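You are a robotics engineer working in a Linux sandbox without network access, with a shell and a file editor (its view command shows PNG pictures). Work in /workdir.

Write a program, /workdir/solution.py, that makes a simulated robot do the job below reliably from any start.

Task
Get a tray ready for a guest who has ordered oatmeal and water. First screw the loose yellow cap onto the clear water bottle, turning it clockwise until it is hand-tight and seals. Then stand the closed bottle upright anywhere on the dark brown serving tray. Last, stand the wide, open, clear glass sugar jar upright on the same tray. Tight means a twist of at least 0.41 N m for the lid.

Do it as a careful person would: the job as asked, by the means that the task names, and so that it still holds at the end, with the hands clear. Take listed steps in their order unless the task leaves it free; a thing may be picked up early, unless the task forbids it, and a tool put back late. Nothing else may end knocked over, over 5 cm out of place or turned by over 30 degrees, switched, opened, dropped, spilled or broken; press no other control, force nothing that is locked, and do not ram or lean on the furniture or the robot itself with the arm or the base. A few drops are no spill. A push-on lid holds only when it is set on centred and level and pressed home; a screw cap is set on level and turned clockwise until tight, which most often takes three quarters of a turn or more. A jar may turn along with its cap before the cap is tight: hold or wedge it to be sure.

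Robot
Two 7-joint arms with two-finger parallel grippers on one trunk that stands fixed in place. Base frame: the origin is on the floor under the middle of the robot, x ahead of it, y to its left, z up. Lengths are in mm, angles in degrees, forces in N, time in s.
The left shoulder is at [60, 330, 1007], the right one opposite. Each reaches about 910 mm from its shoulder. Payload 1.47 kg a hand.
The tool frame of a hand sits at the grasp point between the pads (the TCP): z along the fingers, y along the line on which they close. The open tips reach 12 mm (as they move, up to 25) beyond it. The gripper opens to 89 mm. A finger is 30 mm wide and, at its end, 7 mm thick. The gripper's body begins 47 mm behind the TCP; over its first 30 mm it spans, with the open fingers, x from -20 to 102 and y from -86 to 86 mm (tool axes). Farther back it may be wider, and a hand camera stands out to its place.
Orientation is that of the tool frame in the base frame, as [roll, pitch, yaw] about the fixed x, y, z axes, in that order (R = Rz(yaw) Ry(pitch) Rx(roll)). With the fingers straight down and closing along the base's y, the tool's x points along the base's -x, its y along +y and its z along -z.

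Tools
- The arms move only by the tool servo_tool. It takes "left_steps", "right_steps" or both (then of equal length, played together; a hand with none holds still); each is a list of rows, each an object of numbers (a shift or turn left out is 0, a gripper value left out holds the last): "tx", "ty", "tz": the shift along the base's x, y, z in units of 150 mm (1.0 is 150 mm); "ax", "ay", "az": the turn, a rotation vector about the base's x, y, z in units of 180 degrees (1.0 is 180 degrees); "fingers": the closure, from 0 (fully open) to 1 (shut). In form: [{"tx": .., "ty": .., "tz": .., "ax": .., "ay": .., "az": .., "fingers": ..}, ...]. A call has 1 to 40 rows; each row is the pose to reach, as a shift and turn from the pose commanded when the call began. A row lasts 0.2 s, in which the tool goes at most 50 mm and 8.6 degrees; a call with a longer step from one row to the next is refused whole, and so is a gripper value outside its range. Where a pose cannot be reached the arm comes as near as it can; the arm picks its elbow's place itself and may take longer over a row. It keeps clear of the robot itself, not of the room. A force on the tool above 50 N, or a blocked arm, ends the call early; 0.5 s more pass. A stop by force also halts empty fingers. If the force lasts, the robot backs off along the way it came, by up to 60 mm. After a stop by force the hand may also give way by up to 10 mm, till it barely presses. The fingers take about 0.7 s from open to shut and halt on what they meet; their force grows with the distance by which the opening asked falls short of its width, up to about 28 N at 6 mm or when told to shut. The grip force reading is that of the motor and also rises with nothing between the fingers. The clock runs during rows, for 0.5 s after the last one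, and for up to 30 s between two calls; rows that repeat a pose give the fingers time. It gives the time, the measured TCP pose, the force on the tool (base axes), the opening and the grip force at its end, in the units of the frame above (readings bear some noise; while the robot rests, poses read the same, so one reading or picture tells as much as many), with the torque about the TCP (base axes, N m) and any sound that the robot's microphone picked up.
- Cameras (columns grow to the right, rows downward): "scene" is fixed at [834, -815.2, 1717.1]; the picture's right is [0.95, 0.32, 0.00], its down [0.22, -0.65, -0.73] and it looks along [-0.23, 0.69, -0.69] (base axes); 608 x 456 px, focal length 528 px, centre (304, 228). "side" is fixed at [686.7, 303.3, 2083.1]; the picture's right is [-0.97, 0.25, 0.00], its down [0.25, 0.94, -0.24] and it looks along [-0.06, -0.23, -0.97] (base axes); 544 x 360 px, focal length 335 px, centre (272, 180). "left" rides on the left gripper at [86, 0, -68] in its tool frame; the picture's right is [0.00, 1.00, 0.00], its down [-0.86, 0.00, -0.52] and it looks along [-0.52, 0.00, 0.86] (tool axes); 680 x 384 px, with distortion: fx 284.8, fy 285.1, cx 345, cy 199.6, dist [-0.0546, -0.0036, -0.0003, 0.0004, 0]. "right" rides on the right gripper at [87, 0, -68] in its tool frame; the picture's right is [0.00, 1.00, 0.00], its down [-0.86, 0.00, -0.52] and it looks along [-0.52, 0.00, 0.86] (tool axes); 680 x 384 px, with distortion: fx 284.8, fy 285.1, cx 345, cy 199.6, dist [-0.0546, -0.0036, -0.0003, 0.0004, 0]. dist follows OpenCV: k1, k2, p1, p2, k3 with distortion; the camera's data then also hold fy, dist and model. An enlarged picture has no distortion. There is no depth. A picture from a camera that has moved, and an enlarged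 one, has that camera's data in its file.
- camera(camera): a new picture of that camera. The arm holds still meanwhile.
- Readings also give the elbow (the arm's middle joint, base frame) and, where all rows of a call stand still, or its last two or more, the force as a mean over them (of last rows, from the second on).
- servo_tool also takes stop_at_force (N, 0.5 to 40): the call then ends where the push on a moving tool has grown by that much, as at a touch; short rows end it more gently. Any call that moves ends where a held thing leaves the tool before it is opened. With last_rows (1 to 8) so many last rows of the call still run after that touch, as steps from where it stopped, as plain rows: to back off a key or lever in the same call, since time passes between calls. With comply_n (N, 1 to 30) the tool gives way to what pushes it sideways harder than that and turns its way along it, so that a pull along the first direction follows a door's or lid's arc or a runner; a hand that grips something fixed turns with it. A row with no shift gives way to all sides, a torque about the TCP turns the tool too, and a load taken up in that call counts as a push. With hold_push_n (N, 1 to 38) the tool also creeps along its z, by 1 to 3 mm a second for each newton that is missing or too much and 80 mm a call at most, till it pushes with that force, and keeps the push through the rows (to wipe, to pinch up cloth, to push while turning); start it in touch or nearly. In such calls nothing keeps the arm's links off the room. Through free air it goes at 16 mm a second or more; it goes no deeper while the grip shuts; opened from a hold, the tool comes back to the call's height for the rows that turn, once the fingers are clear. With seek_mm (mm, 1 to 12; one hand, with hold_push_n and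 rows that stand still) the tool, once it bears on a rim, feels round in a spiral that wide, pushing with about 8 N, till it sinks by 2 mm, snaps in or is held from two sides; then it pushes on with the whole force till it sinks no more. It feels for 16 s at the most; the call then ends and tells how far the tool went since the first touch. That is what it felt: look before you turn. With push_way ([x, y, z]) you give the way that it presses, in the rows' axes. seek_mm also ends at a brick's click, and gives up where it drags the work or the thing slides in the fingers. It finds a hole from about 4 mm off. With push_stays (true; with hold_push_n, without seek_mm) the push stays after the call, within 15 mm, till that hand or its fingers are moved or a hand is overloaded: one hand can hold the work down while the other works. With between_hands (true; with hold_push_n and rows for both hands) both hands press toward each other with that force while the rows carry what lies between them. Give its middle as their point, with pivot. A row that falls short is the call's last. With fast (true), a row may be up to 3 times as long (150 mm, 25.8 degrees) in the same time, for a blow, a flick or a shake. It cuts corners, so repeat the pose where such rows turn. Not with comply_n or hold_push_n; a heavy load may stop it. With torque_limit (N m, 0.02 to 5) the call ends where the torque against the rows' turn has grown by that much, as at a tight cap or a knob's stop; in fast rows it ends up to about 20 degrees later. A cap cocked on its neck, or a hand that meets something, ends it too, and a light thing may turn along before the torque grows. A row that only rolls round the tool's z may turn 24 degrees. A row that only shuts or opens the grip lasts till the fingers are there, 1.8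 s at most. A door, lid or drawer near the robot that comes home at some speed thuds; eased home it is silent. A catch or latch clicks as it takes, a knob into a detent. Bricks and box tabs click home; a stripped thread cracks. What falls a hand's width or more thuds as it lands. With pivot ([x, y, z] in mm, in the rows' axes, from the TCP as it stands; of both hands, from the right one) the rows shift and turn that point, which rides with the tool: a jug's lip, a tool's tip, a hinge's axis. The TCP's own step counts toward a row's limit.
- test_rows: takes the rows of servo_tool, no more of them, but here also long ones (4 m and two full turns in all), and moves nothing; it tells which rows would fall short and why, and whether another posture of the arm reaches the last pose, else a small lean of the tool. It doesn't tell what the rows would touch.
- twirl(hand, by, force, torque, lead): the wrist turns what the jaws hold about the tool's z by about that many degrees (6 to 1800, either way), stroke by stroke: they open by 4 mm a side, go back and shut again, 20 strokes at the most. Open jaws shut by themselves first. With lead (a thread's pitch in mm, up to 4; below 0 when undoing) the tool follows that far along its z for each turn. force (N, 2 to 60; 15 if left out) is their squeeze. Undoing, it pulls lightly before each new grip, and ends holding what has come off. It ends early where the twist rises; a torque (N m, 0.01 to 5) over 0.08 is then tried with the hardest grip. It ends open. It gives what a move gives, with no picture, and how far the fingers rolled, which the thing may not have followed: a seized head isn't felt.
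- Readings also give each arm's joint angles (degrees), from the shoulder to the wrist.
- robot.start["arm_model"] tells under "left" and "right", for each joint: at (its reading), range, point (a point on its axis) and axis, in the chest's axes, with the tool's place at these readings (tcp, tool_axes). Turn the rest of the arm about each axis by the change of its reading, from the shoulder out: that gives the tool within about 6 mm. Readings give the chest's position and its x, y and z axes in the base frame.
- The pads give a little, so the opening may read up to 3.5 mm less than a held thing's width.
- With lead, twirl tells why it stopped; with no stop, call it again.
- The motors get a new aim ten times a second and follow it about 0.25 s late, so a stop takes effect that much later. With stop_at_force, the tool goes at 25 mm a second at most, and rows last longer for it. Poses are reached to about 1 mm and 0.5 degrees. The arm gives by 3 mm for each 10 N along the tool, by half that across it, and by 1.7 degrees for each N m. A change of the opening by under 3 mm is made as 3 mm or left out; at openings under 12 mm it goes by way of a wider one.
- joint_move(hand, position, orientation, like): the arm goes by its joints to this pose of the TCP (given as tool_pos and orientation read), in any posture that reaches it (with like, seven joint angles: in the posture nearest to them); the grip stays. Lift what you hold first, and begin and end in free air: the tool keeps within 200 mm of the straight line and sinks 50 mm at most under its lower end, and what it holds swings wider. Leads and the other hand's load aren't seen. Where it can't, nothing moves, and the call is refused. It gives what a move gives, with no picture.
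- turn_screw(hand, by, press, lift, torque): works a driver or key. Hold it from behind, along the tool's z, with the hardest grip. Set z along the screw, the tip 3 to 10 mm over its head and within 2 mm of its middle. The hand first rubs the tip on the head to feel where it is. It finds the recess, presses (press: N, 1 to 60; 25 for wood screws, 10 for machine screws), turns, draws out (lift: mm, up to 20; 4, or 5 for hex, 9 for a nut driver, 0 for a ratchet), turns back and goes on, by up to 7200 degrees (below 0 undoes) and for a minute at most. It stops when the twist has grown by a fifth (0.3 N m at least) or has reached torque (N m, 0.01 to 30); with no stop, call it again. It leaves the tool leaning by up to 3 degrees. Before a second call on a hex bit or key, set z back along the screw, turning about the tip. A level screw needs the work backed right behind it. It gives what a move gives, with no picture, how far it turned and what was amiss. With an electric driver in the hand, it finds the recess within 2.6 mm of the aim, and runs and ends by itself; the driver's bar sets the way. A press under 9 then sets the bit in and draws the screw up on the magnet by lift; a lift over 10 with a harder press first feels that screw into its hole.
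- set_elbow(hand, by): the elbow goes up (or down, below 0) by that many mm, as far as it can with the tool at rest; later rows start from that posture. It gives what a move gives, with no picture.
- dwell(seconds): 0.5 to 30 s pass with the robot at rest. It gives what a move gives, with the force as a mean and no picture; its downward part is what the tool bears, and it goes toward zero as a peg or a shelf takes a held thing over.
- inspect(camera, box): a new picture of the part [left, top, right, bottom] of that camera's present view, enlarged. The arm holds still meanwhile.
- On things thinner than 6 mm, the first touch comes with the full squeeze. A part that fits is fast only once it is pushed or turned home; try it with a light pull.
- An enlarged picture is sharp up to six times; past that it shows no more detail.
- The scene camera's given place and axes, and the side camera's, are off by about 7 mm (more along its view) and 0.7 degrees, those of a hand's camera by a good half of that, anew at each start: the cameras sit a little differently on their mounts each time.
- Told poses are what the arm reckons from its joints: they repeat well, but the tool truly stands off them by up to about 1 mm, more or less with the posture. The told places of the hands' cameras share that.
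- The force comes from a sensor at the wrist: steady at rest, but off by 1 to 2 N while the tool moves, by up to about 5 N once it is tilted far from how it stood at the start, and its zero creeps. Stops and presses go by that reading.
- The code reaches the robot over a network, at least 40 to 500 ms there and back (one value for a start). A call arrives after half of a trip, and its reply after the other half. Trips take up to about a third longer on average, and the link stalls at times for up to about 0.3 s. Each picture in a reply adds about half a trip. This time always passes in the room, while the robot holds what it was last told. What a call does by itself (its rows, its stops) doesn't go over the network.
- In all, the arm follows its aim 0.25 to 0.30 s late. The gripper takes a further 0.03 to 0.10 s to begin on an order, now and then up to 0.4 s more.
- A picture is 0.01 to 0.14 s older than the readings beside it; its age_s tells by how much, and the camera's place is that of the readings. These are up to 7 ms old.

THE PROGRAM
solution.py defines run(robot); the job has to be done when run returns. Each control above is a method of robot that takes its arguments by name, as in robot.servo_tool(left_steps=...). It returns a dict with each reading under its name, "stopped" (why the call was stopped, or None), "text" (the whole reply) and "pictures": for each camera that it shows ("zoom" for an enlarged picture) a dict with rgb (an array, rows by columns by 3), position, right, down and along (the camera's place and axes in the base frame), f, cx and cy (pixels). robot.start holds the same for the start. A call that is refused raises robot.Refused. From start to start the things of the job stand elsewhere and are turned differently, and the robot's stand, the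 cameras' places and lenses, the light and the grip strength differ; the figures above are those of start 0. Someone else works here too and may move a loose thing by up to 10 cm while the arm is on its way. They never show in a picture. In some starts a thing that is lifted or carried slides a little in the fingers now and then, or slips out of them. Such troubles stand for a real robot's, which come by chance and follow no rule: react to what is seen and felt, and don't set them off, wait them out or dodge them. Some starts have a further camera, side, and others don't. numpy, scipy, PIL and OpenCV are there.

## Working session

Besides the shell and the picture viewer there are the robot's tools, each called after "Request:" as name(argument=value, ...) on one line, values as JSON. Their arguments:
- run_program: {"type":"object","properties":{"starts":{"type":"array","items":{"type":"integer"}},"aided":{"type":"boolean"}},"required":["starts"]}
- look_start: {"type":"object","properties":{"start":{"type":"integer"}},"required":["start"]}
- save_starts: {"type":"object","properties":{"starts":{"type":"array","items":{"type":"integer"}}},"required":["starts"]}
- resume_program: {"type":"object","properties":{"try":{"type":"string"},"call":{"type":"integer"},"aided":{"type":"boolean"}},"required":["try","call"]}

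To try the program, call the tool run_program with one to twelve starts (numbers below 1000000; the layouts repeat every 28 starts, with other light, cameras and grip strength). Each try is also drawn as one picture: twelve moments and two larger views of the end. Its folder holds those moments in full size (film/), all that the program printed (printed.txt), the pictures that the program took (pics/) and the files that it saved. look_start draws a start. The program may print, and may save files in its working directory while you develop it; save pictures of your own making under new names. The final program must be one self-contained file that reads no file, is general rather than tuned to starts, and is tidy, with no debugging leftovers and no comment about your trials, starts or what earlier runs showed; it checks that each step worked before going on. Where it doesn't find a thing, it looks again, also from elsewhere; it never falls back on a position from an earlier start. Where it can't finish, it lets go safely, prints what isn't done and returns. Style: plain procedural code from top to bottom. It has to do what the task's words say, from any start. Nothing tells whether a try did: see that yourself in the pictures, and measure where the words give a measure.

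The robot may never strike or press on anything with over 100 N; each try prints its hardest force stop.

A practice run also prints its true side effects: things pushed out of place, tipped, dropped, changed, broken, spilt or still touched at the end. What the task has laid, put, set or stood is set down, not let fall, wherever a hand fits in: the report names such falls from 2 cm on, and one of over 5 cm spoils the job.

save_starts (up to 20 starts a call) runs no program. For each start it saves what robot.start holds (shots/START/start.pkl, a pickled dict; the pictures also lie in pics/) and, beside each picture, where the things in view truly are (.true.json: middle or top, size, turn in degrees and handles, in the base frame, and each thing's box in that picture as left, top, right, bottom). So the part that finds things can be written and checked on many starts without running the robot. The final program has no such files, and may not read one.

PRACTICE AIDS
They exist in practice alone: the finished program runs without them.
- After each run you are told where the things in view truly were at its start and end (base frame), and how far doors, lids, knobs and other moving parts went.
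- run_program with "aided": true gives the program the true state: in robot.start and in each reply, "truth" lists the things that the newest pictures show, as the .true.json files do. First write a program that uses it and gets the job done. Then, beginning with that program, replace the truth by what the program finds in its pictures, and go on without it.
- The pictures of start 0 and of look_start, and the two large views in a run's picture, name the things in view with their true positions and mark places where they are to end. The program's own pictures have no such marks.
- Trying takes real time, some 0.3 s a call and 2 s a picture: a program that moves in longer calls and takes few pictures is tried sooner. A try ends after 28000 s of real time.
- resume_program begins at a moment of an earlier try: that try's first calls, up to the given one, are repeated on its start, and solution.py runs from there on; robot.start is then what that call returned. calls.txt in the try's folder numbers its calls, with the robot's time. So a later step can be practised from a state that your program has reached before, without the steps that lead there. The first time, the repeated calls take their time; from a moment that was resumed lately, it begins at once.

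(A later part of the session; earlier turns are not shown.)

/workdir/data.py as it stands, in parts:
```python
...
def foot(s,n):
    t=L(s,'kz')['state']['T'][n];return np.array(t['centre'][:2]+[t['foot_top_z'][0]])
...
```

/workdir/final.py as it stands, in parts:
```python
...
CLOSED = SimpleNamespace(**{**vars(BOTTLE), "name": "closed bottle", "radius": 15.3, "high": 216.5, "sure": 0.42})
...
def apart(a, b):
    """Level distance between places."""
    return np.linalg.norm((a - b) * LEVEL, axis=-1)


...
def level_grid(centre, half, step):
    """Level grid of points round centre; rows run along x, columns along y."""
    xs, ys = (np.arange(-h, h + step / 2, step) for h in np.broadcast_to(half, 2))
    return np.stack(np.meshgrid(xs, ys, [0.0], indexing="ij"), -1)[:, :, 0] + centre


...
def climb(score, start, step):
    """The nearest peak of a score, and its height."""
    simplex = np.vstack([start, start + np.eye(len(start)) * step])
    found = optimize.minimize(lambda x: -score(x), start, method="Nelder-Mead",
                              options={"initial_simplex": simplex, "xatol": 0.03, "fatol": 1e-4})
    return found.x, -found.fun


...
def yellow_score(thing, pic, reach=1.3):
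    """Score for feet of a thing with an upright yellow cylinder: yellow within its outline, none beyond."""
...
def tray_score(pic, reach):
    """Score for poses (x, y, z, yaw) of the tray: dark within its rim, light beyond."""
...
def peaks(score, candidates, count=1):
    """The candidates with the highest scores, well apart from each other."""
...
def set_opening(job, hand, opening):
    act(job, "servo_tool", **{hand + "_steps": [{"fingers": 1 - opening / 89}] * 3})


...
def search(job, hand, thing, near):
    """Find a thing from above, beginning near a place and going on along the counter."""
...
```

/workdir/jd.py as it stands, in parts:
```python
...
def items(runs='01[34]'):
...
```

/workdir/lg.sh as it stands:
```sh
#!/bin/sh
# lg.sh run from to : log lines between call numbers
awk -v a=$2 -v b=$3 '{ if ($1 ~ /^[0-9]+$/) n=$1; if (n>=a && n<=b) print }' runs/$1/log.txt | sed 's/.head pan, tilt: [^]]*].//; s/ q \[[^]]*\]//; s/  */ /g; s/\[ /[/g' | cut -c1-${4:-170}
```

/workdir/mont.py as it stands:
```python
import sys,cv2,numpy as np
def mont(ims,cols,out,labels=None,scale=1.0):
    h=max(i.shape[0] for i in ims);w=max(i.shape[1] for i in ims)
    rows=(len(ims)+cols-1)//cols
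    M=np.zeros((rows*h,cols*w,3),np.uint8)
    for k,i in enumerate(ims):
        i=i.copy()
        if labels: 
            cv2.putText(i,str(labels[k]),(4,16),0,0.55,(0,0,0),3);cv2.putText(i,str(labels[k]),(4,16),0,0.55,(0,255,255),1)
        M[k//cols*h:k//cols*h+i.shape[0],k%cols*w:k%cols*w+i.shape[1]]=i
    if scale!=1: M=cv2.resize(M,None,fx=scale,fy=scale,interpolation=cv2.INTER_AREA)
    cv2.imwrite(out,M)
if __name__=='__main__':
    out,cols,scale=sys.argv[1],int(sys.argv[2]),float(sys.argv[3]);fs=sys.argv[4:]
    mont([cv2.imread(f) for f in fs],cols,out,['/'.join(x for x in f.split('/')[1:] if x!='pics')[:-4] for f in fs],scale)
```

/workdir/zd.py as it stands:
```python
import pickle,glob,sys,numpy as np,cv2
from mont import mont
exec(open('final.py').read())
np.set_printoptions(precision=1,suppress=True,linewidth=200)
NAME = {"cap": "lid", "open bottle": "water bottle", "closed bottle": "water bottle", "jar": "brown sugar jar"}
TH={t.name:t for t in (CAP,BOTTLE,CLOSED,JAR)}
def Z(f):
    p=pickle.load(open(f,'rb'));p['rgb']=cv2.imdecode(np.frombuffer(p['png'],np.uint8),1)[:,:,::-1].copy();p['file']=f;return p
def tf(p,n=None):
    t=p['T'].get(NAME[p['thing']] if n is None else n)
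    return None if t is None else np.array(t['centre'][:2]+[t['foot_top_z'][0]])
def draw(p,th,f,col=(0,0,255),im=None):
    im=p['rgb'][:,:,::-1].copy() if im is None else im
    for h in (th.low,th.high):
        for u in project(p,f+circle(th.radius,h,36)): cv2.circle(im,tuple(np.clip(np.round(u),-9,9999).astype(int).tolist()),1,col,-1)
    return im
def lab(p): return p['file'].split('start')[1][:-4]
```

Request:
run_program(starts=[11,15,16,17,21,22,23,24,26,27], aided=true)

```text
start 11: the program ran to its end; ended at 407 s after 243 calls; force stops 0; side effects: none; picture: runs/022_start11/film.png
truly, at the start (base frame, mm): water bottle middle [721.0, 16.0, 964.0], turned 43.0 degrees; serving tray middle [681.0, 254.0, 867.0], turned -176.0 degrees; brown sugar jar middle [739.0, -330.0, 983.0], turned 17.0 degrees; lid middle [555.0, -69.0, 864.0], turned 178.0 degrees; foam bowl middle [747.0, -156.0, 1034.0], turned -8.0 degrees; foam bowl middle [747.0, -156.0, 1027.0], turned -8.0 degrees; foam bowl middle [747.0, -156.0, 1021.0], turned -8.0 degrees; foam bowl middle [747.0, -156.0, 1014.0], turned -8.0 degrees; foam bowl middle [747.0, -156.0, 1008.0], turned -8.0 degrees; foam bowl middle [747.0, -156.0, 1001.0], turned -8.0 degrees; foam bowl middle [747.0, -156.0, 995.0], turned -8.0 degrees; foam bowl middle [747.0, -156.0, 988.0], turned -8.0 degrees; foam bowl middle [747.0, -156.0, 982.0], turned -8.0 degrees
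truly, at the end (base frame, mm): water bottle middle [780.0, 262.0, 972.0], turned 70.0 degrees; serving tray middle [681.0, 254.0, 867.0], turned -176.0 degrees; brown sugar jar middle [621.0, 249.0, 921.0], turned 72.0 degrees; lid middle [780.0, 262.0, 1076.0], turned -54.0 degrees; berry flakes knob middle [916.0, 270.0, 1073.0], turned to 0.0 degrees (shut 0.0, open 360.0); fruit rings knob middle [922.0, 435.0, 1073.0], turned to 0.0 degrees (shut 0.0, open 360.0); foam bowl middle [747.0, -156.0, 1034.0], turned -8.0 degrees; foam bowl middle [747.0, -156.0, 1027.0], turned -8.0 degrees; foam bowl middle [747.0, -156.0, 1021.0], turned -8.0 degrees; oatmeal kettle lid middle [800.0, -738.0, 1191.0], turned to -0.0 degrees (shut 0.0, open 100.0); foam bowl middle [747.0, -156.0, 1014.0], turned -8.0 degrees; foam bowl middle [747.0, -156.0, 1008.0], turned -8.0 degrees; raisin flakes knob middle [910.0, 106.0, 1073.0], turned to 0.0 degrees (shut 0.0, open 360.0); foam bowl middle [747.0, -156.0, 1001.0], turned -8.0 degrees; bowl riser middle [743.0, -256.0, 893.0], turned -92.0 degrees; foam bowl middle [747.0, -156.0, 995.0], turned -8.0 degrees
truly, parts that move: berry flakes knob turns from 0 (shut) to 360 (open) degrees: 0 at the start, 0 to 0 on the way, 0 at the end; fruit rings knob turns from 0 (shut) to 360 (open) degrees: 0 at the start, 0 to 0 on the way, 0 at the end; raisin flakes knob turns from 0 (shut) to 360 (open) degrees: 0 at the start, 0 to 0 on the way, 0 at the end; oatmeal kettle dial turns from 0 (shut) to 140 (open) degrees: 70 at the start, 70 to 70 on the way, 70 at the end; oatmeal kettle lid turns from 0 (shut) to 100 (open) degrees: -0 at the start, -0 to -0 on the way, -0 at the end

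start 15: the program ran to its end; ended at 431 s after 272 calls; force stops 0; side effects: none; picture: runs/022_start15/film.png
truly, at the start (base frame, mm): water bottle middle [685.0, -17.0, 964.0], turned -156.0 degrees; serving tray middle [641.0, 297.0, 866.0], turned 1.0 degrees; brown sugar jar middle [757.0, -362.0, 983.0], turned 33.0 degrees
truly, at the end (base frame, mm): water bottle middle [757.0, 306.0, 972.0], turned -137.0 degrees; serving tray middle [641.0, 297.0, 866.0], turned 1.0 degrees; brown sugar jar middle [591.0, 300.0, 921.0], turned 84.0 degrees; lid middle [757.0, 306.0, 1076.0], turned -46.0 degrees; foam bowl middle [761.0, -181.0, 1033.0], turned -1.0 degrees; fruit rings knob middle [873.0, 425.0, 1072.0], turned to 0.0 degrees (shut 0.0, open 360.0); foam bowl middle [761.0, -181.0, 1027.0], turned -1.0 degrees; berry flakes knob middle [885.0, 261.0, 1072.0], turned to 0.0 degrees (shut 0.0, open 360.0); foam bowl middle [761.0, -181.0, 1020.0], turned -1.0 degrees; foam bowl middle [761.0, -181.0, 1014.0], turned -1.0 degrees; foam bowl middle [761.0, -181.0, 1007.0], turned -1.0 degrees; foam bowl middle [761.0, -181.0, 1001.0], turned -1.0 degrees; foam bowl middle [761.0, -181.0, 995.0], turned -1.0 degrees; apple middle [630.0, 707.0, 1116.0], turned -143.0 degrees; foam bowl middle [761.0, -181.0, 988.0], turned -1.0 degrees; foam bowl middle [761.0, -181.0, 982.0], turned -1.0 degrees
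truly, parts that move: fruit rings knob turns from 0 (shut) to 360 (open) degrees: 0 at the start, 0 to 0 on the way, 0 at the end; berry flakes knob turns from 0 (shut) to 360 (open) degrees: 0 at the start, 0 to 0 on the way, 0 at the end; raisin flakes knob turns from 0 (shut) to 360 (open) degrees: 0 at the start, 0 to 0 on the way, 0 at the end

start 16: the program ran to its end; ended at 390 s after 243 calls; force stops 0; side effects: none; picture: runs/022_start16/film.png
truly, at the start (base frame, mm): water bottle middle [580.0, 43.0, 964.0], turned -16.0 degrees; serving tray middle [659.0, 424.0, 867.0], turned -46.0 degrees; brown sugar jar middle [688.0, -396.0, 983.0], turned -111.0 degrees; lid middle [527.0, -74.0, 864.0], turned 178.0 degrees; foam bowl middle [719.0, -160.0, 1034.0], turned -7.0 degrees; foam bowl middle [719.0, -160.0, 1027.0], turned -7.0 degrees; foam bowl middle [719.0, -160.0, 1021.0], turned -7.0 degrees; foam bowl middle [719.0, -160.0, 1014.0], turned -7.0 degrees; foam bowl middle [719.0, -160.0, 1008.0], turned -7.0 degrees; foam bowl middle [719.0, -160.0, 1002.0], turned -7.0 degrees; foam bowl middle [719.0, -160.0, 995.0], turned -7.0 degrees; foam bowl middle [719.0, -160.0, 989.0], turned -7.0 degrees; foam bowl middle [719.0, -160.0, 982.0], turned -7.0 degrees; foam bowl middle [719.0, -160.0, 976.0], turned -7.0 degrees; foam bowl middle [719.0, -160.0, 970.0], turned -7.0 degrees; foam bowl middle [719.0, -160.0, 963.0], turned -7.0 degrees
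truly, at the end (base frame, mm): water bottle middle [597.0, 491.0, 972.0], turned 31.0 degrees; serving tray middle [659.0, 424.0, 867.0], turned -46.0 degrees; brown sugar jar middle [709.0, 376.0, 921.0], turned -39.0 degrees; lid middle [597.0, 491.0, 1076.0], turned -33.0 degrees; berry flakes knob middle [888.0, 266.0, 1073.0], turned to 0.0 degrees (shut 0.0, open 360.0); fruit rings knob middle [893.0, 431.0, 1073.0], turned to 0.0 degrees (shut 0.0, open 360.0); foam bowl middle [719.0, -160.0, 1034.0], turned -7.0 degrees; foam bowl middle [719.0, -160.0, 1027.0], turned -7.0 degrees; foam bowl middle [719.0, -160.0, 1021.0], turned -7.0 degrees; foam bowl middle [719.0, -160.0, 1014.0], turned -7.0 degrees; foam bowl middle [719.0, -160.0, 1008.0], turned -7.0 degrees; foam bowl middle [719.0, -160.0, 1002.0], turned -7.0 degrees; bowl riser middle [715.0, -260.0, 893.0], turned -92.0 degrees; foam bowl middle [719.0, -160.0, 995.0], turned -7.0 degrees; foam bowl middle [719.0, -160.0, 989.0], turned -7.0 degrees; foam bowl middle [719.0, -160.0, 982.0], turned -7.0 degrees
truly, parts that move: berry flakes knob turns from 0 (shut) to 360 (open) degrees: 0 at the start, 0 to 0 on the way, 0 at the end; fruit rings knob turns from 0 (shut) to 360 (open) degrees: 0 at the start, 0 to 0 on the way, 0 at the end; oatmeal kettle dial turns from 0 (shut) to 140 (open) degrees: 70 at the start, 70 to 70 on the way, 70 at the end; raisin flakes knob turns from 0 (shut) to 360 (open) degrees: 0 at the start, 0 to 0 on the way, 0 at the end; oatmeal kettle lid turns from 0 (shut) to 100 (open) degrees: -0 at the start, -0 to -0 on the way, -0 at the end

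start 17: the program ran to its end; ended at 472 s after 265 calls; force stops 0; side effects: none; picture: runs/022_start17/film.png
truly, at the start (base frame, mm): water bottle middle [562.0, 52.0, 979.0], turned 70.0 degrees; serving tray middle [695.0, 365.0, 882.0], turned 43.0 degrees; brown sugar jar middle [783.0, -353.0, 998.0], turned 169.0 degrees
truly, at the end (base frame, mm): water bottle middle [768.0, 430.0, 987.0], turned 113.0 degrees; serving tray middle [695.0, 365.0, 882.0], turned 43.0 degrees; brown sugar jar middle [651.0, 321.0, 936.0], turned -135.0 degrees; lid middle [768.0, 430.0, 1091.0], turned -49.0 degrees; berry flakes knob middle [928.0, 322.0, 1088.0], turned to 0.0 degrees (shut 0.0, open 360.0); fruit rings knob middle [924.0, 487.0, 1088.0], turned to 0.0 degrees (shut 0.0, open 360.0); oatmeal kettle lid middle [873.0, -692.0, 1207.0], turned to -0.0 degrees (shut 0.0, open 100.0); raisin flakes knob middle [932.0, 157.0, 1088.0], turned to 0.0 degrees (shut 0.0, open 360.0); foam bowl middle [784.0, -114.0, 1049.0], turned -4.0 degrees; foam bowl middle [784.0, -114.0, 1042.0], turned -4.0 degrees; foam bowl middle [784.0, -114.0, 1036.0], turned -4.0 degrees; oatmeal kettle dial middle [713.0, -695.0, 912.0], turned to 70.0 degrees (shut 0.0, open 140.0); foam bowl middle [784.0, -114.0, 1029.0], turned -4.0 degrees; bowl riser middle [787.0, -214.0, 908.0], turned -89.0 degrees
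truly, parts that move: berry flakes knob turns from 0 (shut) to 360 (open) degrees: 0 at the start, 0 to 0 on the way, 0 at the end; fruit rings knob turns from 0 (shut) to 360 (open) degrees: 0 at the start, 0 to 0 on the way, 0 at the end; raisin flakes knob turns from 0 (shut) to 360 (open) degrees: 0 at the start, 0 to 0 on the way, 0 at the end; oatmeal kettle lid turns from 0 (shut) to 100 (open) degrees: -0 at the start, -0 to -0 on the way, -0 at the end; oatmeal kettle dial turns from 0 (shut) to 140 (open) degrees: 70 at the start, 70 to 70 on the way, 70 at the end

start 21: the program ran to its end; ended at 391 s after 209 calls; force stops 0; side effects: none; picture: runs/022_start21/film.png
truly, at the start (base frame, mm): water bottle middle [593.0, 143.0, 972.0], turned 167.0 degrees; serving tray middle [677.0, 426.0, 874.0], turned -86.0 degrees; brown sugar jar middle [804.0, -368.0, 990.0], turned 154.0 degrees; lid middle [579.0, -69.0, 872.0], turned -177.0 degrees; foam bowl middle [777.0, -139.0, 1041.0], turned -3.0 degrees; foam bowl middle [777.0, -139.0, 1035.0], turned -3.0 degrees; foam bowl middle [777.0, -139.0, 1028.0], turned -3.0 degrees; foam bowl middle [777.0, -139.0, 1022.0], turned -3.0 degrees; foam bowl middle [777.0, -139.0, 1015.0], turned -3.0 degrees; foam bowl middle [777.0, -139.0, 1009.0], turned -3.0 degrees; foam bowl middle [777.0, -139.0, 1002.0], turned -3.0 degrees; foam bowl middle [777.0, -139.0, 996.0], turned -3.0 degrees; foam bowl middle [777.0, -139.0, 990.0], turned -3.0 degrees; foam bowl middle [777.0, -139.0, 983.0], turned -3.0 degrees; foam bowl middle [777.0, -139.0, 977.0], turned -3.0 degrees
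truly, at the end (base frame, mm): water bottle middle [669.0, 521.0, 980.0], turned -155.0 degrees; serving tray middle [677.0, 426.0, 874.0], turned -86.0 degrees; brown sugar jar middle [683.0, 363.0, 928.0], turned -141.0 degrees; lid middle [669.0, 521.0, 1083.0], turned -31.0 degrees; berry flakes knob middle [909.0, 300.0, 1080.0], turned to 0.0 degrees (shut 0.0, open 360.0); fruit rings knob middle [901.0, 465.0, 1080.0], turned to 0.0 degrees (shut 0.0, open 360.0); foam bowl middle [777.0, -139.0, 1041.0], turned -3.0 degrees; foam bowl middle [777.0, -139.0, 1035.0], turned -3.0 degrees; foam bowl middle [777.0, -139.0, 1028.0], turned -3.0 degrees; oatmeal kettle lid middle [881.0, -715.0, 1199.0], turned to -0.0 degrees (shut 0.0, open 100.0); foam bowl middle [777.0, -139.0, 1022.0], turned -3.0 degrees; foam bowl middle [777.0, -139.0, 1015.0], turned -3.0 degrees; foam bowl middle [777.0, -139.0, 1009.0], turned -3.0 degrees; bowl riser middle [782.0, -239.0, 900.0], turned -87.0 degrees; foam bowl middle [777.0, -139.0, 1002.0], turned -3.0 degrees; raisin flakes knob middle [918.0, 135.0, 1080.0], turned to 0.0 degrees (shut 0.0, open 360.0)
truly, parts that move: berry flakes knob turns from 0 (shut) to 360 (open) degrees: 0 at the start, 0 to 0 on the way, 0 at the end; fruit rings knob turns from 0 (shut) to 360 (open) degrees: 0 at the start, 0 to 0 on the way, 0 at the end; raisin flakes knob turns from 0 (shut) to 360 (open) degrees: 0 at the start, 0 to 0 on the way, 0 at the end; oatmeal kettle dial turns from 0 (shut) to 140 (open) degrees: 70 at the start, 70 to 70 on the way, 70 at the end; oatmeal kettle lid turns from 0 (shut) to 100 (open) degrees: -0 at the start, -0 to -0 on the way, -0 at the end

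start 22: the program ran to its end; ended at 465 s after 224 calls; force stops 0; side effects: none; picture: runs/022_start22/film.png
truly, at the start (base frame, mm): water bottle middle [636.0, -46.0, 979.0], turned 144.0 degrees; serving tray middle [663.0, 236.0, 881.0], turned -93.0 degrees; brown sugar jar middle [700.0, -464.0, 997.0], turned 0.0 degrees; lid middle [545.0, -139.0, 879.0], turned 177.0 degrees; foam bowl middle [736.0, -228.0, 1048.0], turned -8.0 degrees; foam bowl middle [736.0, -228.0, 1042.0], turned -8.0 degrees; foam bowl middle [736.0, -228.0, 1035.0], turned -8.0 degrees; foam bowl middle [736.0, -228.0, 1029.0], turned -8.0 degrees; foam bowl middle [736.0, -228.0, 1022.0], turned -8.0 degrees; foam bowl middle [736.0, -228.0, 1016.0], turned -8.0 degrees
truly, at the end (base frame, mm): water bottle middle [672.0, 336.0, 987.0], turned 178.0 degrees; serving tray middle [663.0, 236.0, 881.0], turned -93.0 degrees; brown sugar jar middle [667.0, 176.0, 935.0], turned 59.0 degrees; lid middle [672.0, 336.0, 1090.0], turned -58.0 degrees; foam bowl middle [736.0, -228.0, 1048.0], turned -8.0 degrees; foam bowl middle [736.0, -228.0, 1042.0], turned -8.0 degrees; foam bowl middle [736.0, -228.0, 1035.0], turned -8.0 degrees; foam bowl middle [736.0, -228.0, 1029.0], turned -8.0 degrees; foam bowl middle [736.0, -228.0, 1022.0], turned -8.0 degrees; foam bowl middle [736.0, -228.0, 1016.0], turned -8.0 degrees; foam bowl middle [736.0, -228.0, 1010.0], turned -8.0 degrees; fruit rings knob middle [918.0, 361.0, 1087.0], turned to 0.0 degrees (shut 0.0, open 360.0); apple middle [709.0, 669.0, 1131.0], turned -150.0 degrees; foam bowl middle [736.0, -228.0, 1003.0], turned -8.0 degrees; foam bowl middle [736.0, -228.0, 997.0], turned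 -8.0 degrees; foam bowl middle [736.0, -228.0, 990.0], turned -8.0 degrees
truly, parts that move: fruit rings knob turns from 0 (shut) to 360 (open) degrees: 0 at the start, 0 to 0 on the way, 0 at the end; berry flakes knob turns from 0 (shut) to 360 (open) degrees: 0 at the start, 0 to 0 on the way, 0 at the end; oatmeal kettle dial turns from 0 (shut) to 140 (open) degrees: 70 at the start, 70 to 70 on the way, 70 at the end; oatmeal kettle lid turns from 0 (shut) to 100 (open) degrees: -0 at the start, -0 to -0 on the way, -0 at the end; raisin flakes knob turns from 0 (shut) to 360 (open) degrees: 0 at the start, 0 to 0 on the way, 0 at the end

start 23: the program ran to its end; ended at 492 s after 243 calls; force stops 0; side effects: none; picture: runs/022_start23/film.png
truly, at the start (base frame, mm): water bottle middle [597.0, 69.0, 971.0], turned -72.0 degrees; serving tray middle [550.0, 491.0, 873.0], turned 100.0 degrees; brown sugar jar middle [754.0, -263.0, 989.0], turned 0.0 degrees
truly, at the end (base frame, mm): water bottle middle [536.0, 588.0, 979.0], turned -17.0 degrees; serving tray middle [550.0, 491.0, 873.0], turned 100.0 degrees; brown sugar jar middle [566.0, 431.0, 927.0], turned 64.0 degrees; lid middle [536.0, 588.0, 1082.0], turned -21.0 degrees; berry flakes knob middle [853.0, 359.0, 1079.0], turned to 0.0 degrees (shut 0.0, open 360.0); raisin flakes knob middle [864.0, 194.0, 1079.0], turned to 0.0 degrees (shut 0.0, open 360.0); fruit rings knob middle [842.0, 524.0, 1079.0], turned to 0.0 degrees (shut 0.0, open 360.0); oatmeal kettle dial middle [680.0, -666.0, 903.0], turned to 70.0 degrees (shut 0.0, open 140.0)
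truly, parts that move: berry flakes knob turns from 0 (shut) to 360 (open) degrees: 0 at the start, 0 to 0 on the way, 0 at the end; raisin flakes knob turns from 0 (shut) to 360 (open) degrees: 0 at the start, 0 to 0 on the way, 0 at the end; fruit rings knob turns from 0 (shut) to 360 (open) degrees: 0 at the start, 0 to 0 on the way, 0 at the end; oatmeal kettle dial turns from 0 (shut) to 140 (open) degrees: 70 at the start, 70 to 70 on the way, 70 at the end; oatmeal kettle lid turns from 0 (shut) to 100 (open) degrees: -0 at the start, -0 to -0 on the way, -0 at the end

start 24: the program ran to its end; ended at 411 s after 245 calls; force stops 0; side effects: none; picture: runs/022_start24/film.png
truly, at the start (base frame, mm): water bottle middle [664.0, 62.0, 972.0], turned 1.0 degrees; serving tray middle [606.0, 420.0, 874.0], turned -10.0 degrees; brown sugar jar middle [737.0, -312.0, 990.0], turned 107.0 degrees; lid middle [555.0, -27.0, 872.0], turned -174.0 degrees; foam bowl middle [758.0, -85.0, 1041.0], turned 1.0 degrees; foam bowl middle [758.0, -85.0, 1035.0], turned 1.0 degrees; foam bowl middle [758.0, -85.0, 1028.0], turned 1.0 degrees; foam bowl middle [758.0, -85.0, 1022.0], turned 1.0 degrees; foam bowl middle [758.0, -85.0, 1015.0], turned 1.0 degrees; foam bowl middle [758.0, -85.0, 1009.0], turned 1.0 degrees; foam bowl middle [758.0, -85.0, 1003.0], turned 1.0 degrees; foam bowl middle [758.0, -85.0, 996.0], turned 1.0 degrees; foam bowl middle [758.0, -85.0, 990.0], turned 1.0 degrees; foam bowl middle [758.0, -85.0, 983.0], turned 1.0 degrees; foam bowl middle [758.0, -85.0, 977.0], turned 1.0 degrees; foam bowl middle [758.0, -85.0, 971.0], turned 1.0 degrees
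truly, at the end (base frame, mm): water bottle middle [701.0, 403.0, 980.0], turned 30.0 degrees; serving tray middle [606.0, 420.0, 874.0], turned -10.0 degrees; brown sugar jar middle [553.0, 428.0, 928.0], turned 174.0 degrees; lid middle [701.0, 403.0, 1083.0], turned -43.0 degrees; berry flakes knob middle [864.0, 361.0, 1080.0], turned to 0.0 degrees (shut 0.0, open 360.0); fruit rings knob middle [846.0, 525.0, 1080.0], turned to 0.0 degrees (shut 0.0, open 360.0); raisin flakes knob middle [882.0, 197.0, 1080.0], turned to 0.0 degrees (shut 0.0, open 360.0); oatmeal kettle dial middle [737.0, -671.0, 904.0], turned to 70.0 degrees (shut 0.0, open 140.0); foam bowl middle [758.0, -85.0, 1041.0], turned 1.0 degrees; foam bowl middle [758.0, -85.0, 1035.0], turned 1.0 degrees; foam bowl middle [758.0, -85.0, 1028.0], turned 1.0 degrees; bowl riser middle [769.0, -185.0, 900.0], turned -84.0 degrees; foam bowl middle [758.0, -85.0, 1022.0], turned 1.0 degrees
truly, parts that move: berry flakes knob turns from 0 (shut) to 360 (open) degrees: 0 at the start, 0 to 0 on the way, 0 at the end; fruit rings knob turns from 0 (shut) to 360 (open) degrees: 0 at the start, 0 to 0 on the way, 0 at the end; raisin flakes knob turns from 0 (shut) to 360 (open) degrees: 0 at the start, 0 to 0 on the way, 0 at the end; oatmeal kettle dial turns from 0 (shut) to 140 (open) degrees: 70 at the start, 70 to 70 on the way, 70 at the end; oatmeal kettle lid turns from 0 (shut) to 100 (open) degrees: -0 at the start, -0 to -0 on the way, -0 at the end

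start 26: the program ran to its end; ended at 398 s after 225 calls; force stops 0; side effects: none; picture: runs/022_start26/film.png
truly, at the start (base frame, mm): water bottle middle [516.0, -210.0, 966.0], turned -159.0 degrees; serving tray middle [695.0, 261.0, 869.0], turned -35.0 degrees; brown sugar jar middle [738.0, -457.0, 985.0], turned -86.0 degrees; lid middle [542.0, -137.0, 866.0], turned 175.0 degrees
truly, at the end (base frame, mm): water bottle middle [621.0, 314.0, 974.0], turned -108.0 degrees; serving tray middle [695.0, 261.0, 869.0], turned -35.0 degrees; brown sugar jar middle [749.0, 223.0, 923.0], turned -39.0 degrees; lid middle [621.0, 314.0, 1078.0], turned -62.0 degrees; foam bowl middle [729.0, -235.0, 1036.0], turned -11.0 degrees; foam bowl middle [729.0, -235.0, 1029.0], turned -11.0 degrees; foam bowl middle [729.0, -235.0, 1023.0], turned -11.0 degrees; foam bowl middle [729.0, -235.0, 1016.0], turned -11.0 degrees; fruit rings knob middle [938.0, 345.0, 1075.0], turned to 0.0 degrees (shut 0.0, open 360.0); foam bowl middle [729.0, -235.0, 1010.0], turned -11.0 degrees; apple middle [743.0, 662.0, 1118.0], turned -152.0 degrees; foam bowl middle [729.0, -235.0, 1003.0], turned -11.0 degrees; foam bowl middle [729.0, -235.0, 997.0], turned -11.0 degrees; foam bowl middle [729.0, -235.0, 990.0], turned -11.0 degrees; berry flakes knob middle [922.0, 181.0, 1075.0], turned to 0.0 degrees (shut 0.0, open 360.0); foam bowl middle [729.0, -235.0, 984.0], turned -11.0 degrees
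truly, parts that move: fruit rings knob turns from 0 (shut) to 360 (open) degrees: 0 at the start, 0 to 0 on the way, 0 at the end; berry flakes knob turns from 0 (shut) to 360 (open) degrees: 0 at the start, 0 to 0 on the way, 0 at the end; oatmeal kettle dial turns from 0 (shut) to 140 (open) degrees: 70 at the start, 70 to 70 on the way, 70 at the end; oatmeal kettle lid turns from 0 (shut) to 100 (open) degrees: -0 at the start, -0 to -0 on the way, -0 at the end; raisin flakes knob turns from 0 (shut) to 360 (open) degrees: 0 at the start, 0 to 0 on the way, 0 at the end

start 27: the program ran to its end; ended at 708 s after 367 calls; force stops 0; side effects: none; picture: runs/022_start27/film.png
truly, at the start (base frame, mm): water bottle middle [586.0, 77.0, 978.0], turned -57.0 degrees; serving tray middle [640.0, 438.0, 881.0], turned -166.0 degrees; brown sugar jar middle [807.0, -258.0, 997.0], turned 134.0 degrees; lid middle [581.0, -2.0, 878.0], turned -174.0 degrees; foam bowl middle [783.0, -62.0, 1048.0], turned 0.0 degrees; foam bowl middle [783.0, -62.0, 1041.0], turned 0.0 degrees
truly, at the end (base frame, mm): water bottle middle [737.0, 461.0, 986.0], turned -28.0 degrees; serving tray middle [640.0, 438.0, 881.0], turned -166.0 degrees; brown sugar jar middle [595.0, 420.0, 935.0], turned -175.0 degrees; lid middle [737.0, 461.0, 1090.0], turned -20.0 degrees; oatmeal kettle lid middle [914.0, -632.0, 1206.0], turned to -0.0 degrees (shut 0.0, open 100.0); berry flakes knob middle [894.0, 383.0, 1087.0], turned to 0.0 degrees (shut 0.0, open 360.0); raisin flakes knob middle [910.0, 219.0, 1087.0], turned to 0.0 degrees (shut 0.0, open 360.0); oatmeal kettle dial middle [756.0, -648.0, 911.0], turned to 70.0 degrees (shut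 0.0, open 140.0); fruit rings knob middle [877.0, 547.0, 1087.0], turned to 0.0 degrees (shut 0.0, open 360.0)
truly, parts that move: berry flakes knob turns from 0 (shut) to 360 (open) degrees: 0 at the start, 0 to 0 on the way, 0 at the end; raisin flakes knob turns from 0 (shut) to 360 (open) degrees: 0 at the start, 0 to 0 on the way, 0 at the end; fruit rings knob turns from 0 (shut) to 360 (open) degrees: 0 at the start, 0 to 0 on the way, 0 at the end; oatmeal kettle lid turns from 0 (shut) to 100 (open) degrees: -0 at the start, -0 to -0 on the way, -0 at the end; oatmeal kettle dial turns from 0 (shut) to 140 (open) degrees: 70 at the start, 70 to 70 on the way, 70 at the end
```

```bash
cd /workdir && cat ev.py | head -50; python3 ev.py 022
```

```text
# compact event list per try: python3 ev.py RUN
import re,sys,glob,numpy as np
for d in sorted(glob.glob('runs/%s*'%sys.argv[1]),key=lambda d:int(d.split('start')[1])):
    out=[];T={};last='';none=0
    try: lines=open(d+'/log.txt').read().split('\n')
    except: continue
    prev=None
    for i,l in enumerate(lines):
        n=l.split()[0] if l.split() else ''
        m=re.search(r'TRUE (.*?) \[(.*?)\]',l)
        if m:
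            v=np.array([float(x) for x in m[2].split()]);k=m[1].split()[-1]
            nxt=next((x for x in lines[i:] if 'TRUE' not in x),'')
            if k in T and np.hypot(*(v-T[k])[:2])>12 and not re.search('carry|screw_on|seat_cap|turn_over|lower',nxt): out.append('MOVED:%s%.0f@%s'%(k,np.hypot(*(v-T[k])[:2]),(nxt.split() or ['end'])[0]))
            if v[3]>8 and (k not in T or T[k][3]<=8): out.append('TILT:%s%.0f@%s'%(k,v[3],(nxt.split() or ['end'])[0]))
            if k=='tray' and k in T: out.append('TRAYMOVE@'+(nxt.split() or ['end'])[0])
            T[k]=v;continue
        w=re.search(r' w (\S+)',l);w=float(w[1]) if w else 0
        f=re.search(r' F \[(.*?)\]',l)
        if f and np.linalg.norm([float(x) for x in f[1].split()])>10: out.append('FORCE@'+n)
        if 'left the tool' in l: out.append('lost@'+n)
        elif 'carry/move' in l and 'TOUCH' in l: out.append('slip%s@%s'%('B' if w>45 else 'C' if w>20 else 'J',n))
        elif 'grasp/move' in l and 'TOUCH' in l: out.append('touch@'+n)
        if 'REFUSED' in l: out.append('refused@'+n)
        if 'out of reach' in l: out.append('reach@'+n)
        if 'blocked' in l: out.append('BLOCKED@'+n)
        if 'first touch' in l: out.append('seek@'+n)
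        if 'rolled' in l: out.append('rolled'+re.search(r'rolled: (\S+?)\.',l)[1])
        if 'NONE' in l or 'out of view' in l:
            if 'SEE search' in l: none+=1
            else: out.append('unseen:%s@%s'%(l.split('SEE')[1].split()[0],n))
        if 'Traceback' in l: out.append('CRASH')
    print(d.split('start')[1]+':',*out,'miss%d'%none if none else '')
11: slipB@52 seek@101 rolled259 slipB@137 
15: slipC@35 rolled259 slipB@145 slipJ@199 
16: seek@116 rolled260 
17: slipB@31 TILT:bottle9@53 slipB@53 MOVED:bottle15@54 reach@111 seek@138 rolled260 MOVED:lid15@186 
21: rolled260 
22: seek@99 rolled251 
23: seek@117 rolled259 
24: seek@119 rolled259 
26: seek@95 rolled254 TILT:jar9@179 
27: slipB@33 lost@131 lost@182 seek@240 rolled262 
```

```bash
cd /workdir && for r in runs/022_*; do echo $r $(grep -m1 SURVEY $r/log.txt | cut -c8-28) tray_q $(grep "^TRAY" $r/log.txt | sed 's/.*q //' | tr '\n' ' ') Mz $(grep "tighten R" $r/log.txt | sed 's/.*Mz \([^ ]*\) .*/\1/' | tr '\n' ' '); done
```

```text
runs/022_start11 top 857.0 lane 75.8 e tray_q 0.45 0.43 0.44 0.44 0.47 Mz 0.01 0.28 0.44 0.64
runs/022_start15 top 857.1 lane 78.9 e tray_q 0.58 0.45 0.55 0.44 0.51 Mz -0.01 0.15 0.39 0.59
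runs/022_start16 top 859.1 lane 74.8 e tray_q 0.61 0.60 0.56 0.56 0.59 Mz -0.01 0.24 0.46 0.56
runs/022_start17 top 873.2 lane 83.3 e tray_q 0.72 0.72 0.71 0.72 0.60 Mz -0.01 0.23 0.48 0.65
runs/022_start21 top 863.7 lane 75.4 e tray_q 0.73 0.72 0.73 0.72 0.69 Mz 0.0 0.21 0.37 0.52 0.62
runs/022_start22 top 871.3 lane 74.2 e tray_q 0.66 0.63 0.66 0.66 0.65 Mz 0.0 0.22 0.52 0.57
runs/022_start23 top 865.8 lane 80.2 e tray_q 0.65 0.64 0.60 0.60 0.64 Mz -0.02 0.19 0.43 0.54
runs/022_start24 top 864.1 lane 80.0 e tray_q 0.54 0.51 0.53 0.53 0.54 Mz 0.01 0.22 0.48 0.66
runs/022_start26 top 860.8 lane 76.9 e tray_q 0.70 0.69 0.69 0.68 0.61 Mz -0.01 0.18 0.33 0.47 0.61
runs/022_start27 top 870.4 lane 79.7 e tray_q 0.51 0.48 0.47 0.46 0.43 Mz 0.0 0.23 0.43 0.66
```

```bash
cd /workdir && ./lg.sh 022_start27 126 133 130 | sed 's/Mz [^ ]*//'; echo; ./lg.sh 022_start27 178 184 130| sed 's/Mz [^ ]*//'; echo; ./lg.sh 022_start17 48 57 140| sed 's/Mz [^ ]*//'; cat > t6.py <<'E'
from zd import *
import re
Q=[]
for r in sorted(glob.glob('runs/022_*')):
    L=open(r+'/log.txt').read().split('\n'); n=0
    for l in L:
        if l[:1].isdigit(): n=int(l.split()[0])
        if l.startswith('TRAY'):
            tr=np.array([float(x) for x in re.search(r'\[(.*)\]',l)[1].split()])
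            p=Z(r+'/w%03d.pkl'%(n+1)); Q.append([tray_score(p,k)(tr)[0] for k in (2,5)])
np.set_printoptions(precision=2)
print(np.percentile(Q,[0,10,50],axis=0))
S={}
for r in sorted(glob.glob('runs/022_*')):
    for l in open(r+'/log.txt'):
        m=re.search(r'SEE (\S+) (\S+) (.*) ok q (\S+)',l)
        if m: S.setdefault((m[3],m[1],m[2]),[]).append(float(m[4]))
for k,v in sorted(S.items()): print(k,len(v),np.percentile(v,[0,10,50]))
E
python3 t6.py
```

```text
126 t222 take/grasp/move L [562. -72.4 1018.8] F [0.5 0. 0.6]  w 88.8 0.0 
128 SEE grasp left open bottle ok q 0.41 [597.9 -100.8 871.7] exp [-0.8 0.9 0. ] err [0.9 -0.8 -0.3]
129 t227 take/grasp/move L [596.4 -99.5 971.5] F [0.8 0.1 -0.1]  w 88.8 0.0 
130 t229 take/grasp/set_opening L [596. -99.6 971. ] F [0.3 0.5 -0.2]  w 60.5 27.5 
 TRUE lid [617. -377. 872. 0.] yaw 166.0
131 t231 close_bottle/screw_on/move R [618.9 -340. 986.8] F [0.2 -0.1 0.4]  w 0.0 22.6 ['stopped in row 7 (right hand): the 
132 t233 close_bottle/set_opening R [618.9 -340. 986.8] F [0.5 -0.2 0.2]  w 53.5 0.1 
133 t236 close_bottle/rise/move R [618.9 -340.1 1026.9] F [0.6 -0.3 -0.1]  w 53.5 0.1 

179 SEE grasp left open bottle ok q 0.41 [597.5 -100.4 871.7] exp [-1.2 1.2 0. ] err [0.5 -0.4 -0.3]
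180 t317 take/grasp/move L [596. -98.7 970.6] F [0.4 0.5 -0.2]  w 88.8 0.0 
181 t319 take/grasp/set_opening L [595.4 -98.8 971.6] F [-0.3 1. 2.3]  w 60.8 27.5 
 TRUE lid [629. -357. 872. 0.] yaw 170.0
182 t322 close_bottle/screw_on/move R [616.6 -317.2 1004.5] F [0.3 -0.2 -0.1]  w 0.0 20.6 ['stopped in row 8 (right hand): 
183 t324 close_bottle/set_opening R [616.6 -317.3 1004.5] F [0.3 -0.2 -0.1]  w 54.0 0.0 
184 t326 close_bottle/rise/move R [617. -317.4 1043.8] F [0.1 -0.4 -0.2]  w 54.0 0.0 

48 t59 take/grasp/move L [560.5 52.2 973.3] F [0. 0. 0.]  w 88.8 0.0 
49 t60 take/grasp/set_opening L [561. 52.1 973.9] F [-1.3 1.1 4.8]  w 60.3 27.8 
50 t62 carry/rise/move L [560.8 52.4 975. ] F [0.2 -0.1 -4.1]  w 60.3 27.4 
 TRUE water bottle [562. 51. 898. 0.] yaw 71.0
51 t64 bring/carry/move L [561.4 51.5 998.7] F [0. -0.1 -4.2]  w 60.3 27.2 
 TRUE water bottle [579. 12. 870. 9.] yaw 72.0
53 t67 bring/carry/move L [565. 19.7 1000.4] F [-0.2 -0.3 0.6]  w 62.7 2.4 ['stopped in row 9 (left hand): TOUCH']
 TRUE water bottle [570. 24. 873. 1.] yaw 73.0
54 t69 set_down/release/set_opening L [565.2 21.2 1000.4] F [0. -0.1 0. ]  w 88.5 0.0 
 TRUE water bottle [567. 24. 873. 1.] yaw 73.0
55 t72 set_down/release/move L [500.6 58.6 1076.8] F [0.1 -0.2 0.2]  w 88.5 0.1 
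56 t74 set_down/release/move L [437. 98.4 1155.1] F [0.2 -0.2 0. ]  w 88.5 0.0 
[[0.42 0.56]
 [0.45 0.58]
 [0.6  0.71]]
('cap', 'fetch_cap', 'right') 13 [0.73 0.74 0.74]
('cap', 'grasp', 'right') 39 [0.72 0.73 0.73]
('cap', 'search', 'right') 20 [0.4  0.4  0.42]
('cap', 'seat_cap', 'right') 10 [0.65 0.68 0.69]
('closed bottle', 'bring', 'left') 12 [0.7  0.71 0.72]
('closed bottle', 'grasp', 'left') 36 [0.42 0.57 0.72]
('closed bottle', 'search', 'left') 10 [0.72 0.73 0.74]
('jar', 'bring', 'left') 10 [0.68 0.68 0.75]
('jar', 'bring', 'right') 11 [0.7  0.72 0.74]
('jar', 'grasp', 'left') 30 [0.61 0.67 0.77]
('jar', 'grasp', 'right') 33 [0.56 0.63 0.7 ]
('jar', 'search', 'left') 10 [0.81 0.82 0.84]
('jar', 'search', 'right') 10 [0.67 0.68 0.72]
('open bottle', 'bring', 'left') 10 [0.57 0.59 0.61]
('open bottle', 'grasp', 'left') 90 [0.38 0.41 0.6 ]
('open bottle', 'search', 'left') 19 [0.56 0.56 0.6 ]
('open bottle', 'search', 'right') 20 [0.37 0.55 0.58]
('open bottle', 'seat_cap', 'right') 10 [0.42 0.44 0.49]
```

```bash
cd /workdir && grep "closed bottle ok q 0.[45]" runs/02[2]_*/log.txt runs/019_*/log.txt | cut -c1-170; cat > t1.py <<'E'
from zd import *
import subprocess,re
L=subprocess.getoutput('grep "closed bottle ok q 0.[45]" runs/022_*/log.txt').split('\n')
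ims=[]
for l in L[:4]:
    m=re.match(r'(.*)/log.txt:(\d+)',l); p=Z('%s/z%03d.pkl'%(m[1],int(m[2])))
    ims.append(cv2.resize(draw(p,CLOSED,tf(p)),(510,288)))
while len(ims)<4: ims.append(ims[0]*0)
cv2.imwrite('v.png',np.vstack([np.hstack(ims[:2]),np.hstack(ims[2:])]))
E
python3 t1.py
```

```text
runs/022_start11/log.txt:131    SEE grasp left closed bottle ok q 0.57 [561.8 -32.7 857.4] exp [0.7 0.2 0. ] err [-0.2  0.3 -0.6]
runs/022_start15/log.txt:141    SEE grasp left closed bottle ok q 0.43 [557.6 -25.1 857.5] exp [ 0.9 -0.7  0. ] err [1.6 0.9 0.5]
runs/022_start15/log.txt:161    SEE grasp left closed bottle ok q 0.42 [548.6 -17.2 857.5] exp [-8.   7.9  0. ] err [-8.4  9.8  0.5]
runs/022_start21/log.txt:108    SEE grasp left closed bottle ok q 0.58 [586.9 -82.3 865. ] exp [ 0.3 -0.4  0. ] err [-1.1  2.7  0. ]
runs/022_start21/log.txt:111    SEE grasp left closed bottle ok q 0.43 [590.3 -84.3 865. ] exp [ 3.4 -2.   0. ] err [2.3 0.7 0. ]
runs/019_start10/log.txt:111    SEE grasp left closed bottle ok q 0.46 [549.5 -16.8 873.9] exp [-4.   2.8  0. ] err [-6.5  3.2  0.9]
runs/019_start20/log.txt:137    SEE grasp left closed bottle ok q 0.59 [576.  -60.1 867.6] exp [ 1.1 -0.7  0. ] err [-3.   0.9 -0.4]
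runs/019_start20/log.txt:140    SEE grasp left closed bottle ok q 0.43 [573.5 -57.8 867.6] exp [-2.4  2.3  0. ] err [-5.5  3.2 -0.4]
```

View /workdir/v.png

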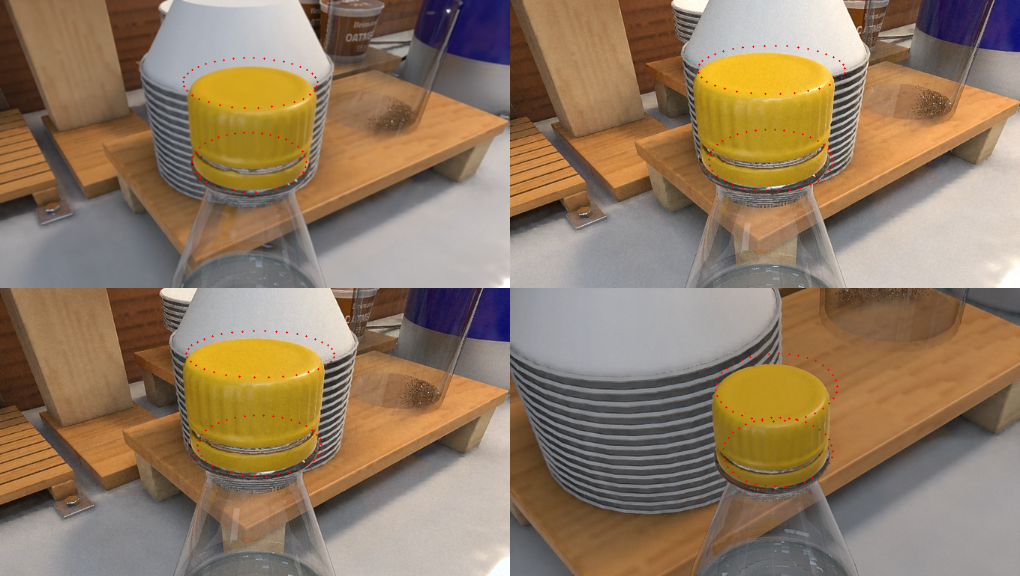

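```bash
cd /workdir && cat > t7.py <<'E'
from zd import *
P=[]
for f in sorted(glob.glob('runs/022_*/z*.pkl')+glob.glob('runs/019_*/z*.pkl')):
    p=pickle.load(open(f,'rb'))
    if p['thing']=='closed bottle' and p['who']=='grasp' and p['tool'][0][2]-p['top']<200: P.append(Z(f))
print(len(P)); np.set_printoptions(precision=2)
for low,high,rad in ((196,216.5,15.3),(196,215.5,15.3),(196.5,215.5,15.3),(196.5,215.5,15.0),(196.5,215,15.0),(197,215,15.0)):
    th=SimpleNamespace(**{**vars(CLOSED),'low':low,'high':high,'radius':rad}); Q=[];E=[]
    for p in P:
        sc=yellow_score(th,p); foot=p['foot']; f=peaks(sc,level_grid(foot,14,1))[0]
        f[:2],q=climb(lambda x:sc(np.r_[x,foot[2]])[0],f[:2],0.7); Q.append(q);E.append(apart(f,tf(p)))
    print(low,high,rad,'q',np.percentile(Q,[0,10,50]),'err',np.percentile(E,[50,90,100]))
E
python3 t7.py
```

```text
40
196 216.5 15.3 q [0.42 0.46 0.71] err [ 1.8   5.62 12.88]
196 215.5 15.3 q [0.63 0.72 0.74] err [2.04 3.27 5.87]
196.5 215.5 15.3 q [0.66 0.72 0.74] err [1.92 2.78 5.8 ]
196.5 215.5 15.0 q [0.72 0.73 0.74] err [1.37 2.44 5.65]
196.5 215 15.0 q [0.72 0.73 0.74] err [1.58 2.33 5.6 ]
197 215 15.0 q [0.72 0.73 0.74] err [1.57 2.67 5.72]
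```

```bash
cd /workdir && cat > t8.py <<'E'
import glob,json,re,numpy as np
for r in sorted(glob.glob('runs/015_*')+glob.glob('runs/019_*')+glob.glob('runs/022_*')):
    s=int(r.split('start')[1]); T={}
    for f in glob.glob(f'shots/{s}/pics/*.true.json')+glob.glob(f'shots/{s}/*.true.json'):
        d=json.load(open(f)); d=d if isinstance(d,list) else d.get('things',d)
        for t in d: T[t['name']]=np.array(t['centre'][:2])
    out=[]; L=open(r+'/log.txt').read().split('\n')
    held={'lid':(27,36),'water bottle':(56,68),'brown sugar jar':(2,16),'serving tray':(0,0)}
    done=set()
    for l in L:
        m=re.search(r'TRUE (.*?) \[(.*?)\]',l)
        if m and m[1] not in done:
            v=np.array([float(x) for x in m[2].split()])[:2]
            if m[1] in T and np.hypot(*(v-T[m[1]]))>5: out.append((m[1],T[m[1]].tolist(),v.tolist()))
            T[m[1]]=v
        w=re.search(r'grasp/set_opening.* w (\S+) (\S+)',l)
        if w and float(w[2])>5:
            done|={k for k,(a,b) in held.items() if a<float(w[1])<b}
    if out: print(r,out)
print('checked')
E
python3 t8.py
```

```text
runs/015_start1 [('brown sugar jar', [773.0, -391.0], [775.0, -397.0])]
runs/015_start19 [('brown sugar jar', [727.0, -308.0], [730.0, -313.0])]
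runs/015_start2 [('brown sugar jar', [772.0, -345.0], [777.0, -350.0])]
runs/015_start3 [('brown sugar jar', [665.0, -495.0], [669.0, -499.0])]
runs/019_start10 [('brown sugar jar', [717.0, -363.0], [721.0, -368.0])]
runs/019_start18 [('brown sugar jar', [674.0, -346.0], [679.0, -350.0])]
runs/019_start20 [('brown sugar jar', [708.0, -364.0], [712.0, -368.0])]
runs/019_start6 [('brown sugar jar', [714.0, -356.0], [720.0, -361.0])]
runs/019_start7 [('brown sugar jar', [785.0, -400.0], [789.0, -406.0])]
runs/019_start8 [('brown sugar jar', [724.0, -437.0], [730.0, -440.0])]
runs/019_start9 [('brown sugar jar', [761.0, -401.0], [765.0, -407.0])]
runs/022_start15 [('brown sugar jar', [757.0, -362.0], [762.0, -368.0])]
runs/022_start16 [('brown sugar jar', [688.0, -396.0], [691.0, -403.0])]
runs/022_start17 [('brown sugar jar', [783.0, -353.0], [789.0, -357.0])]
runs/022_start23 [('brown sugar jar', [754.0, -263.0], [761.0, -266.0])]
runs/022_start24 [('brown sugar jar', [737.0, -312.0], [742.0, -316.0])]
runs/022_start27 [('brown sugar jar', [807.0, -258.0], [811.0, -262.0])]
checked
```

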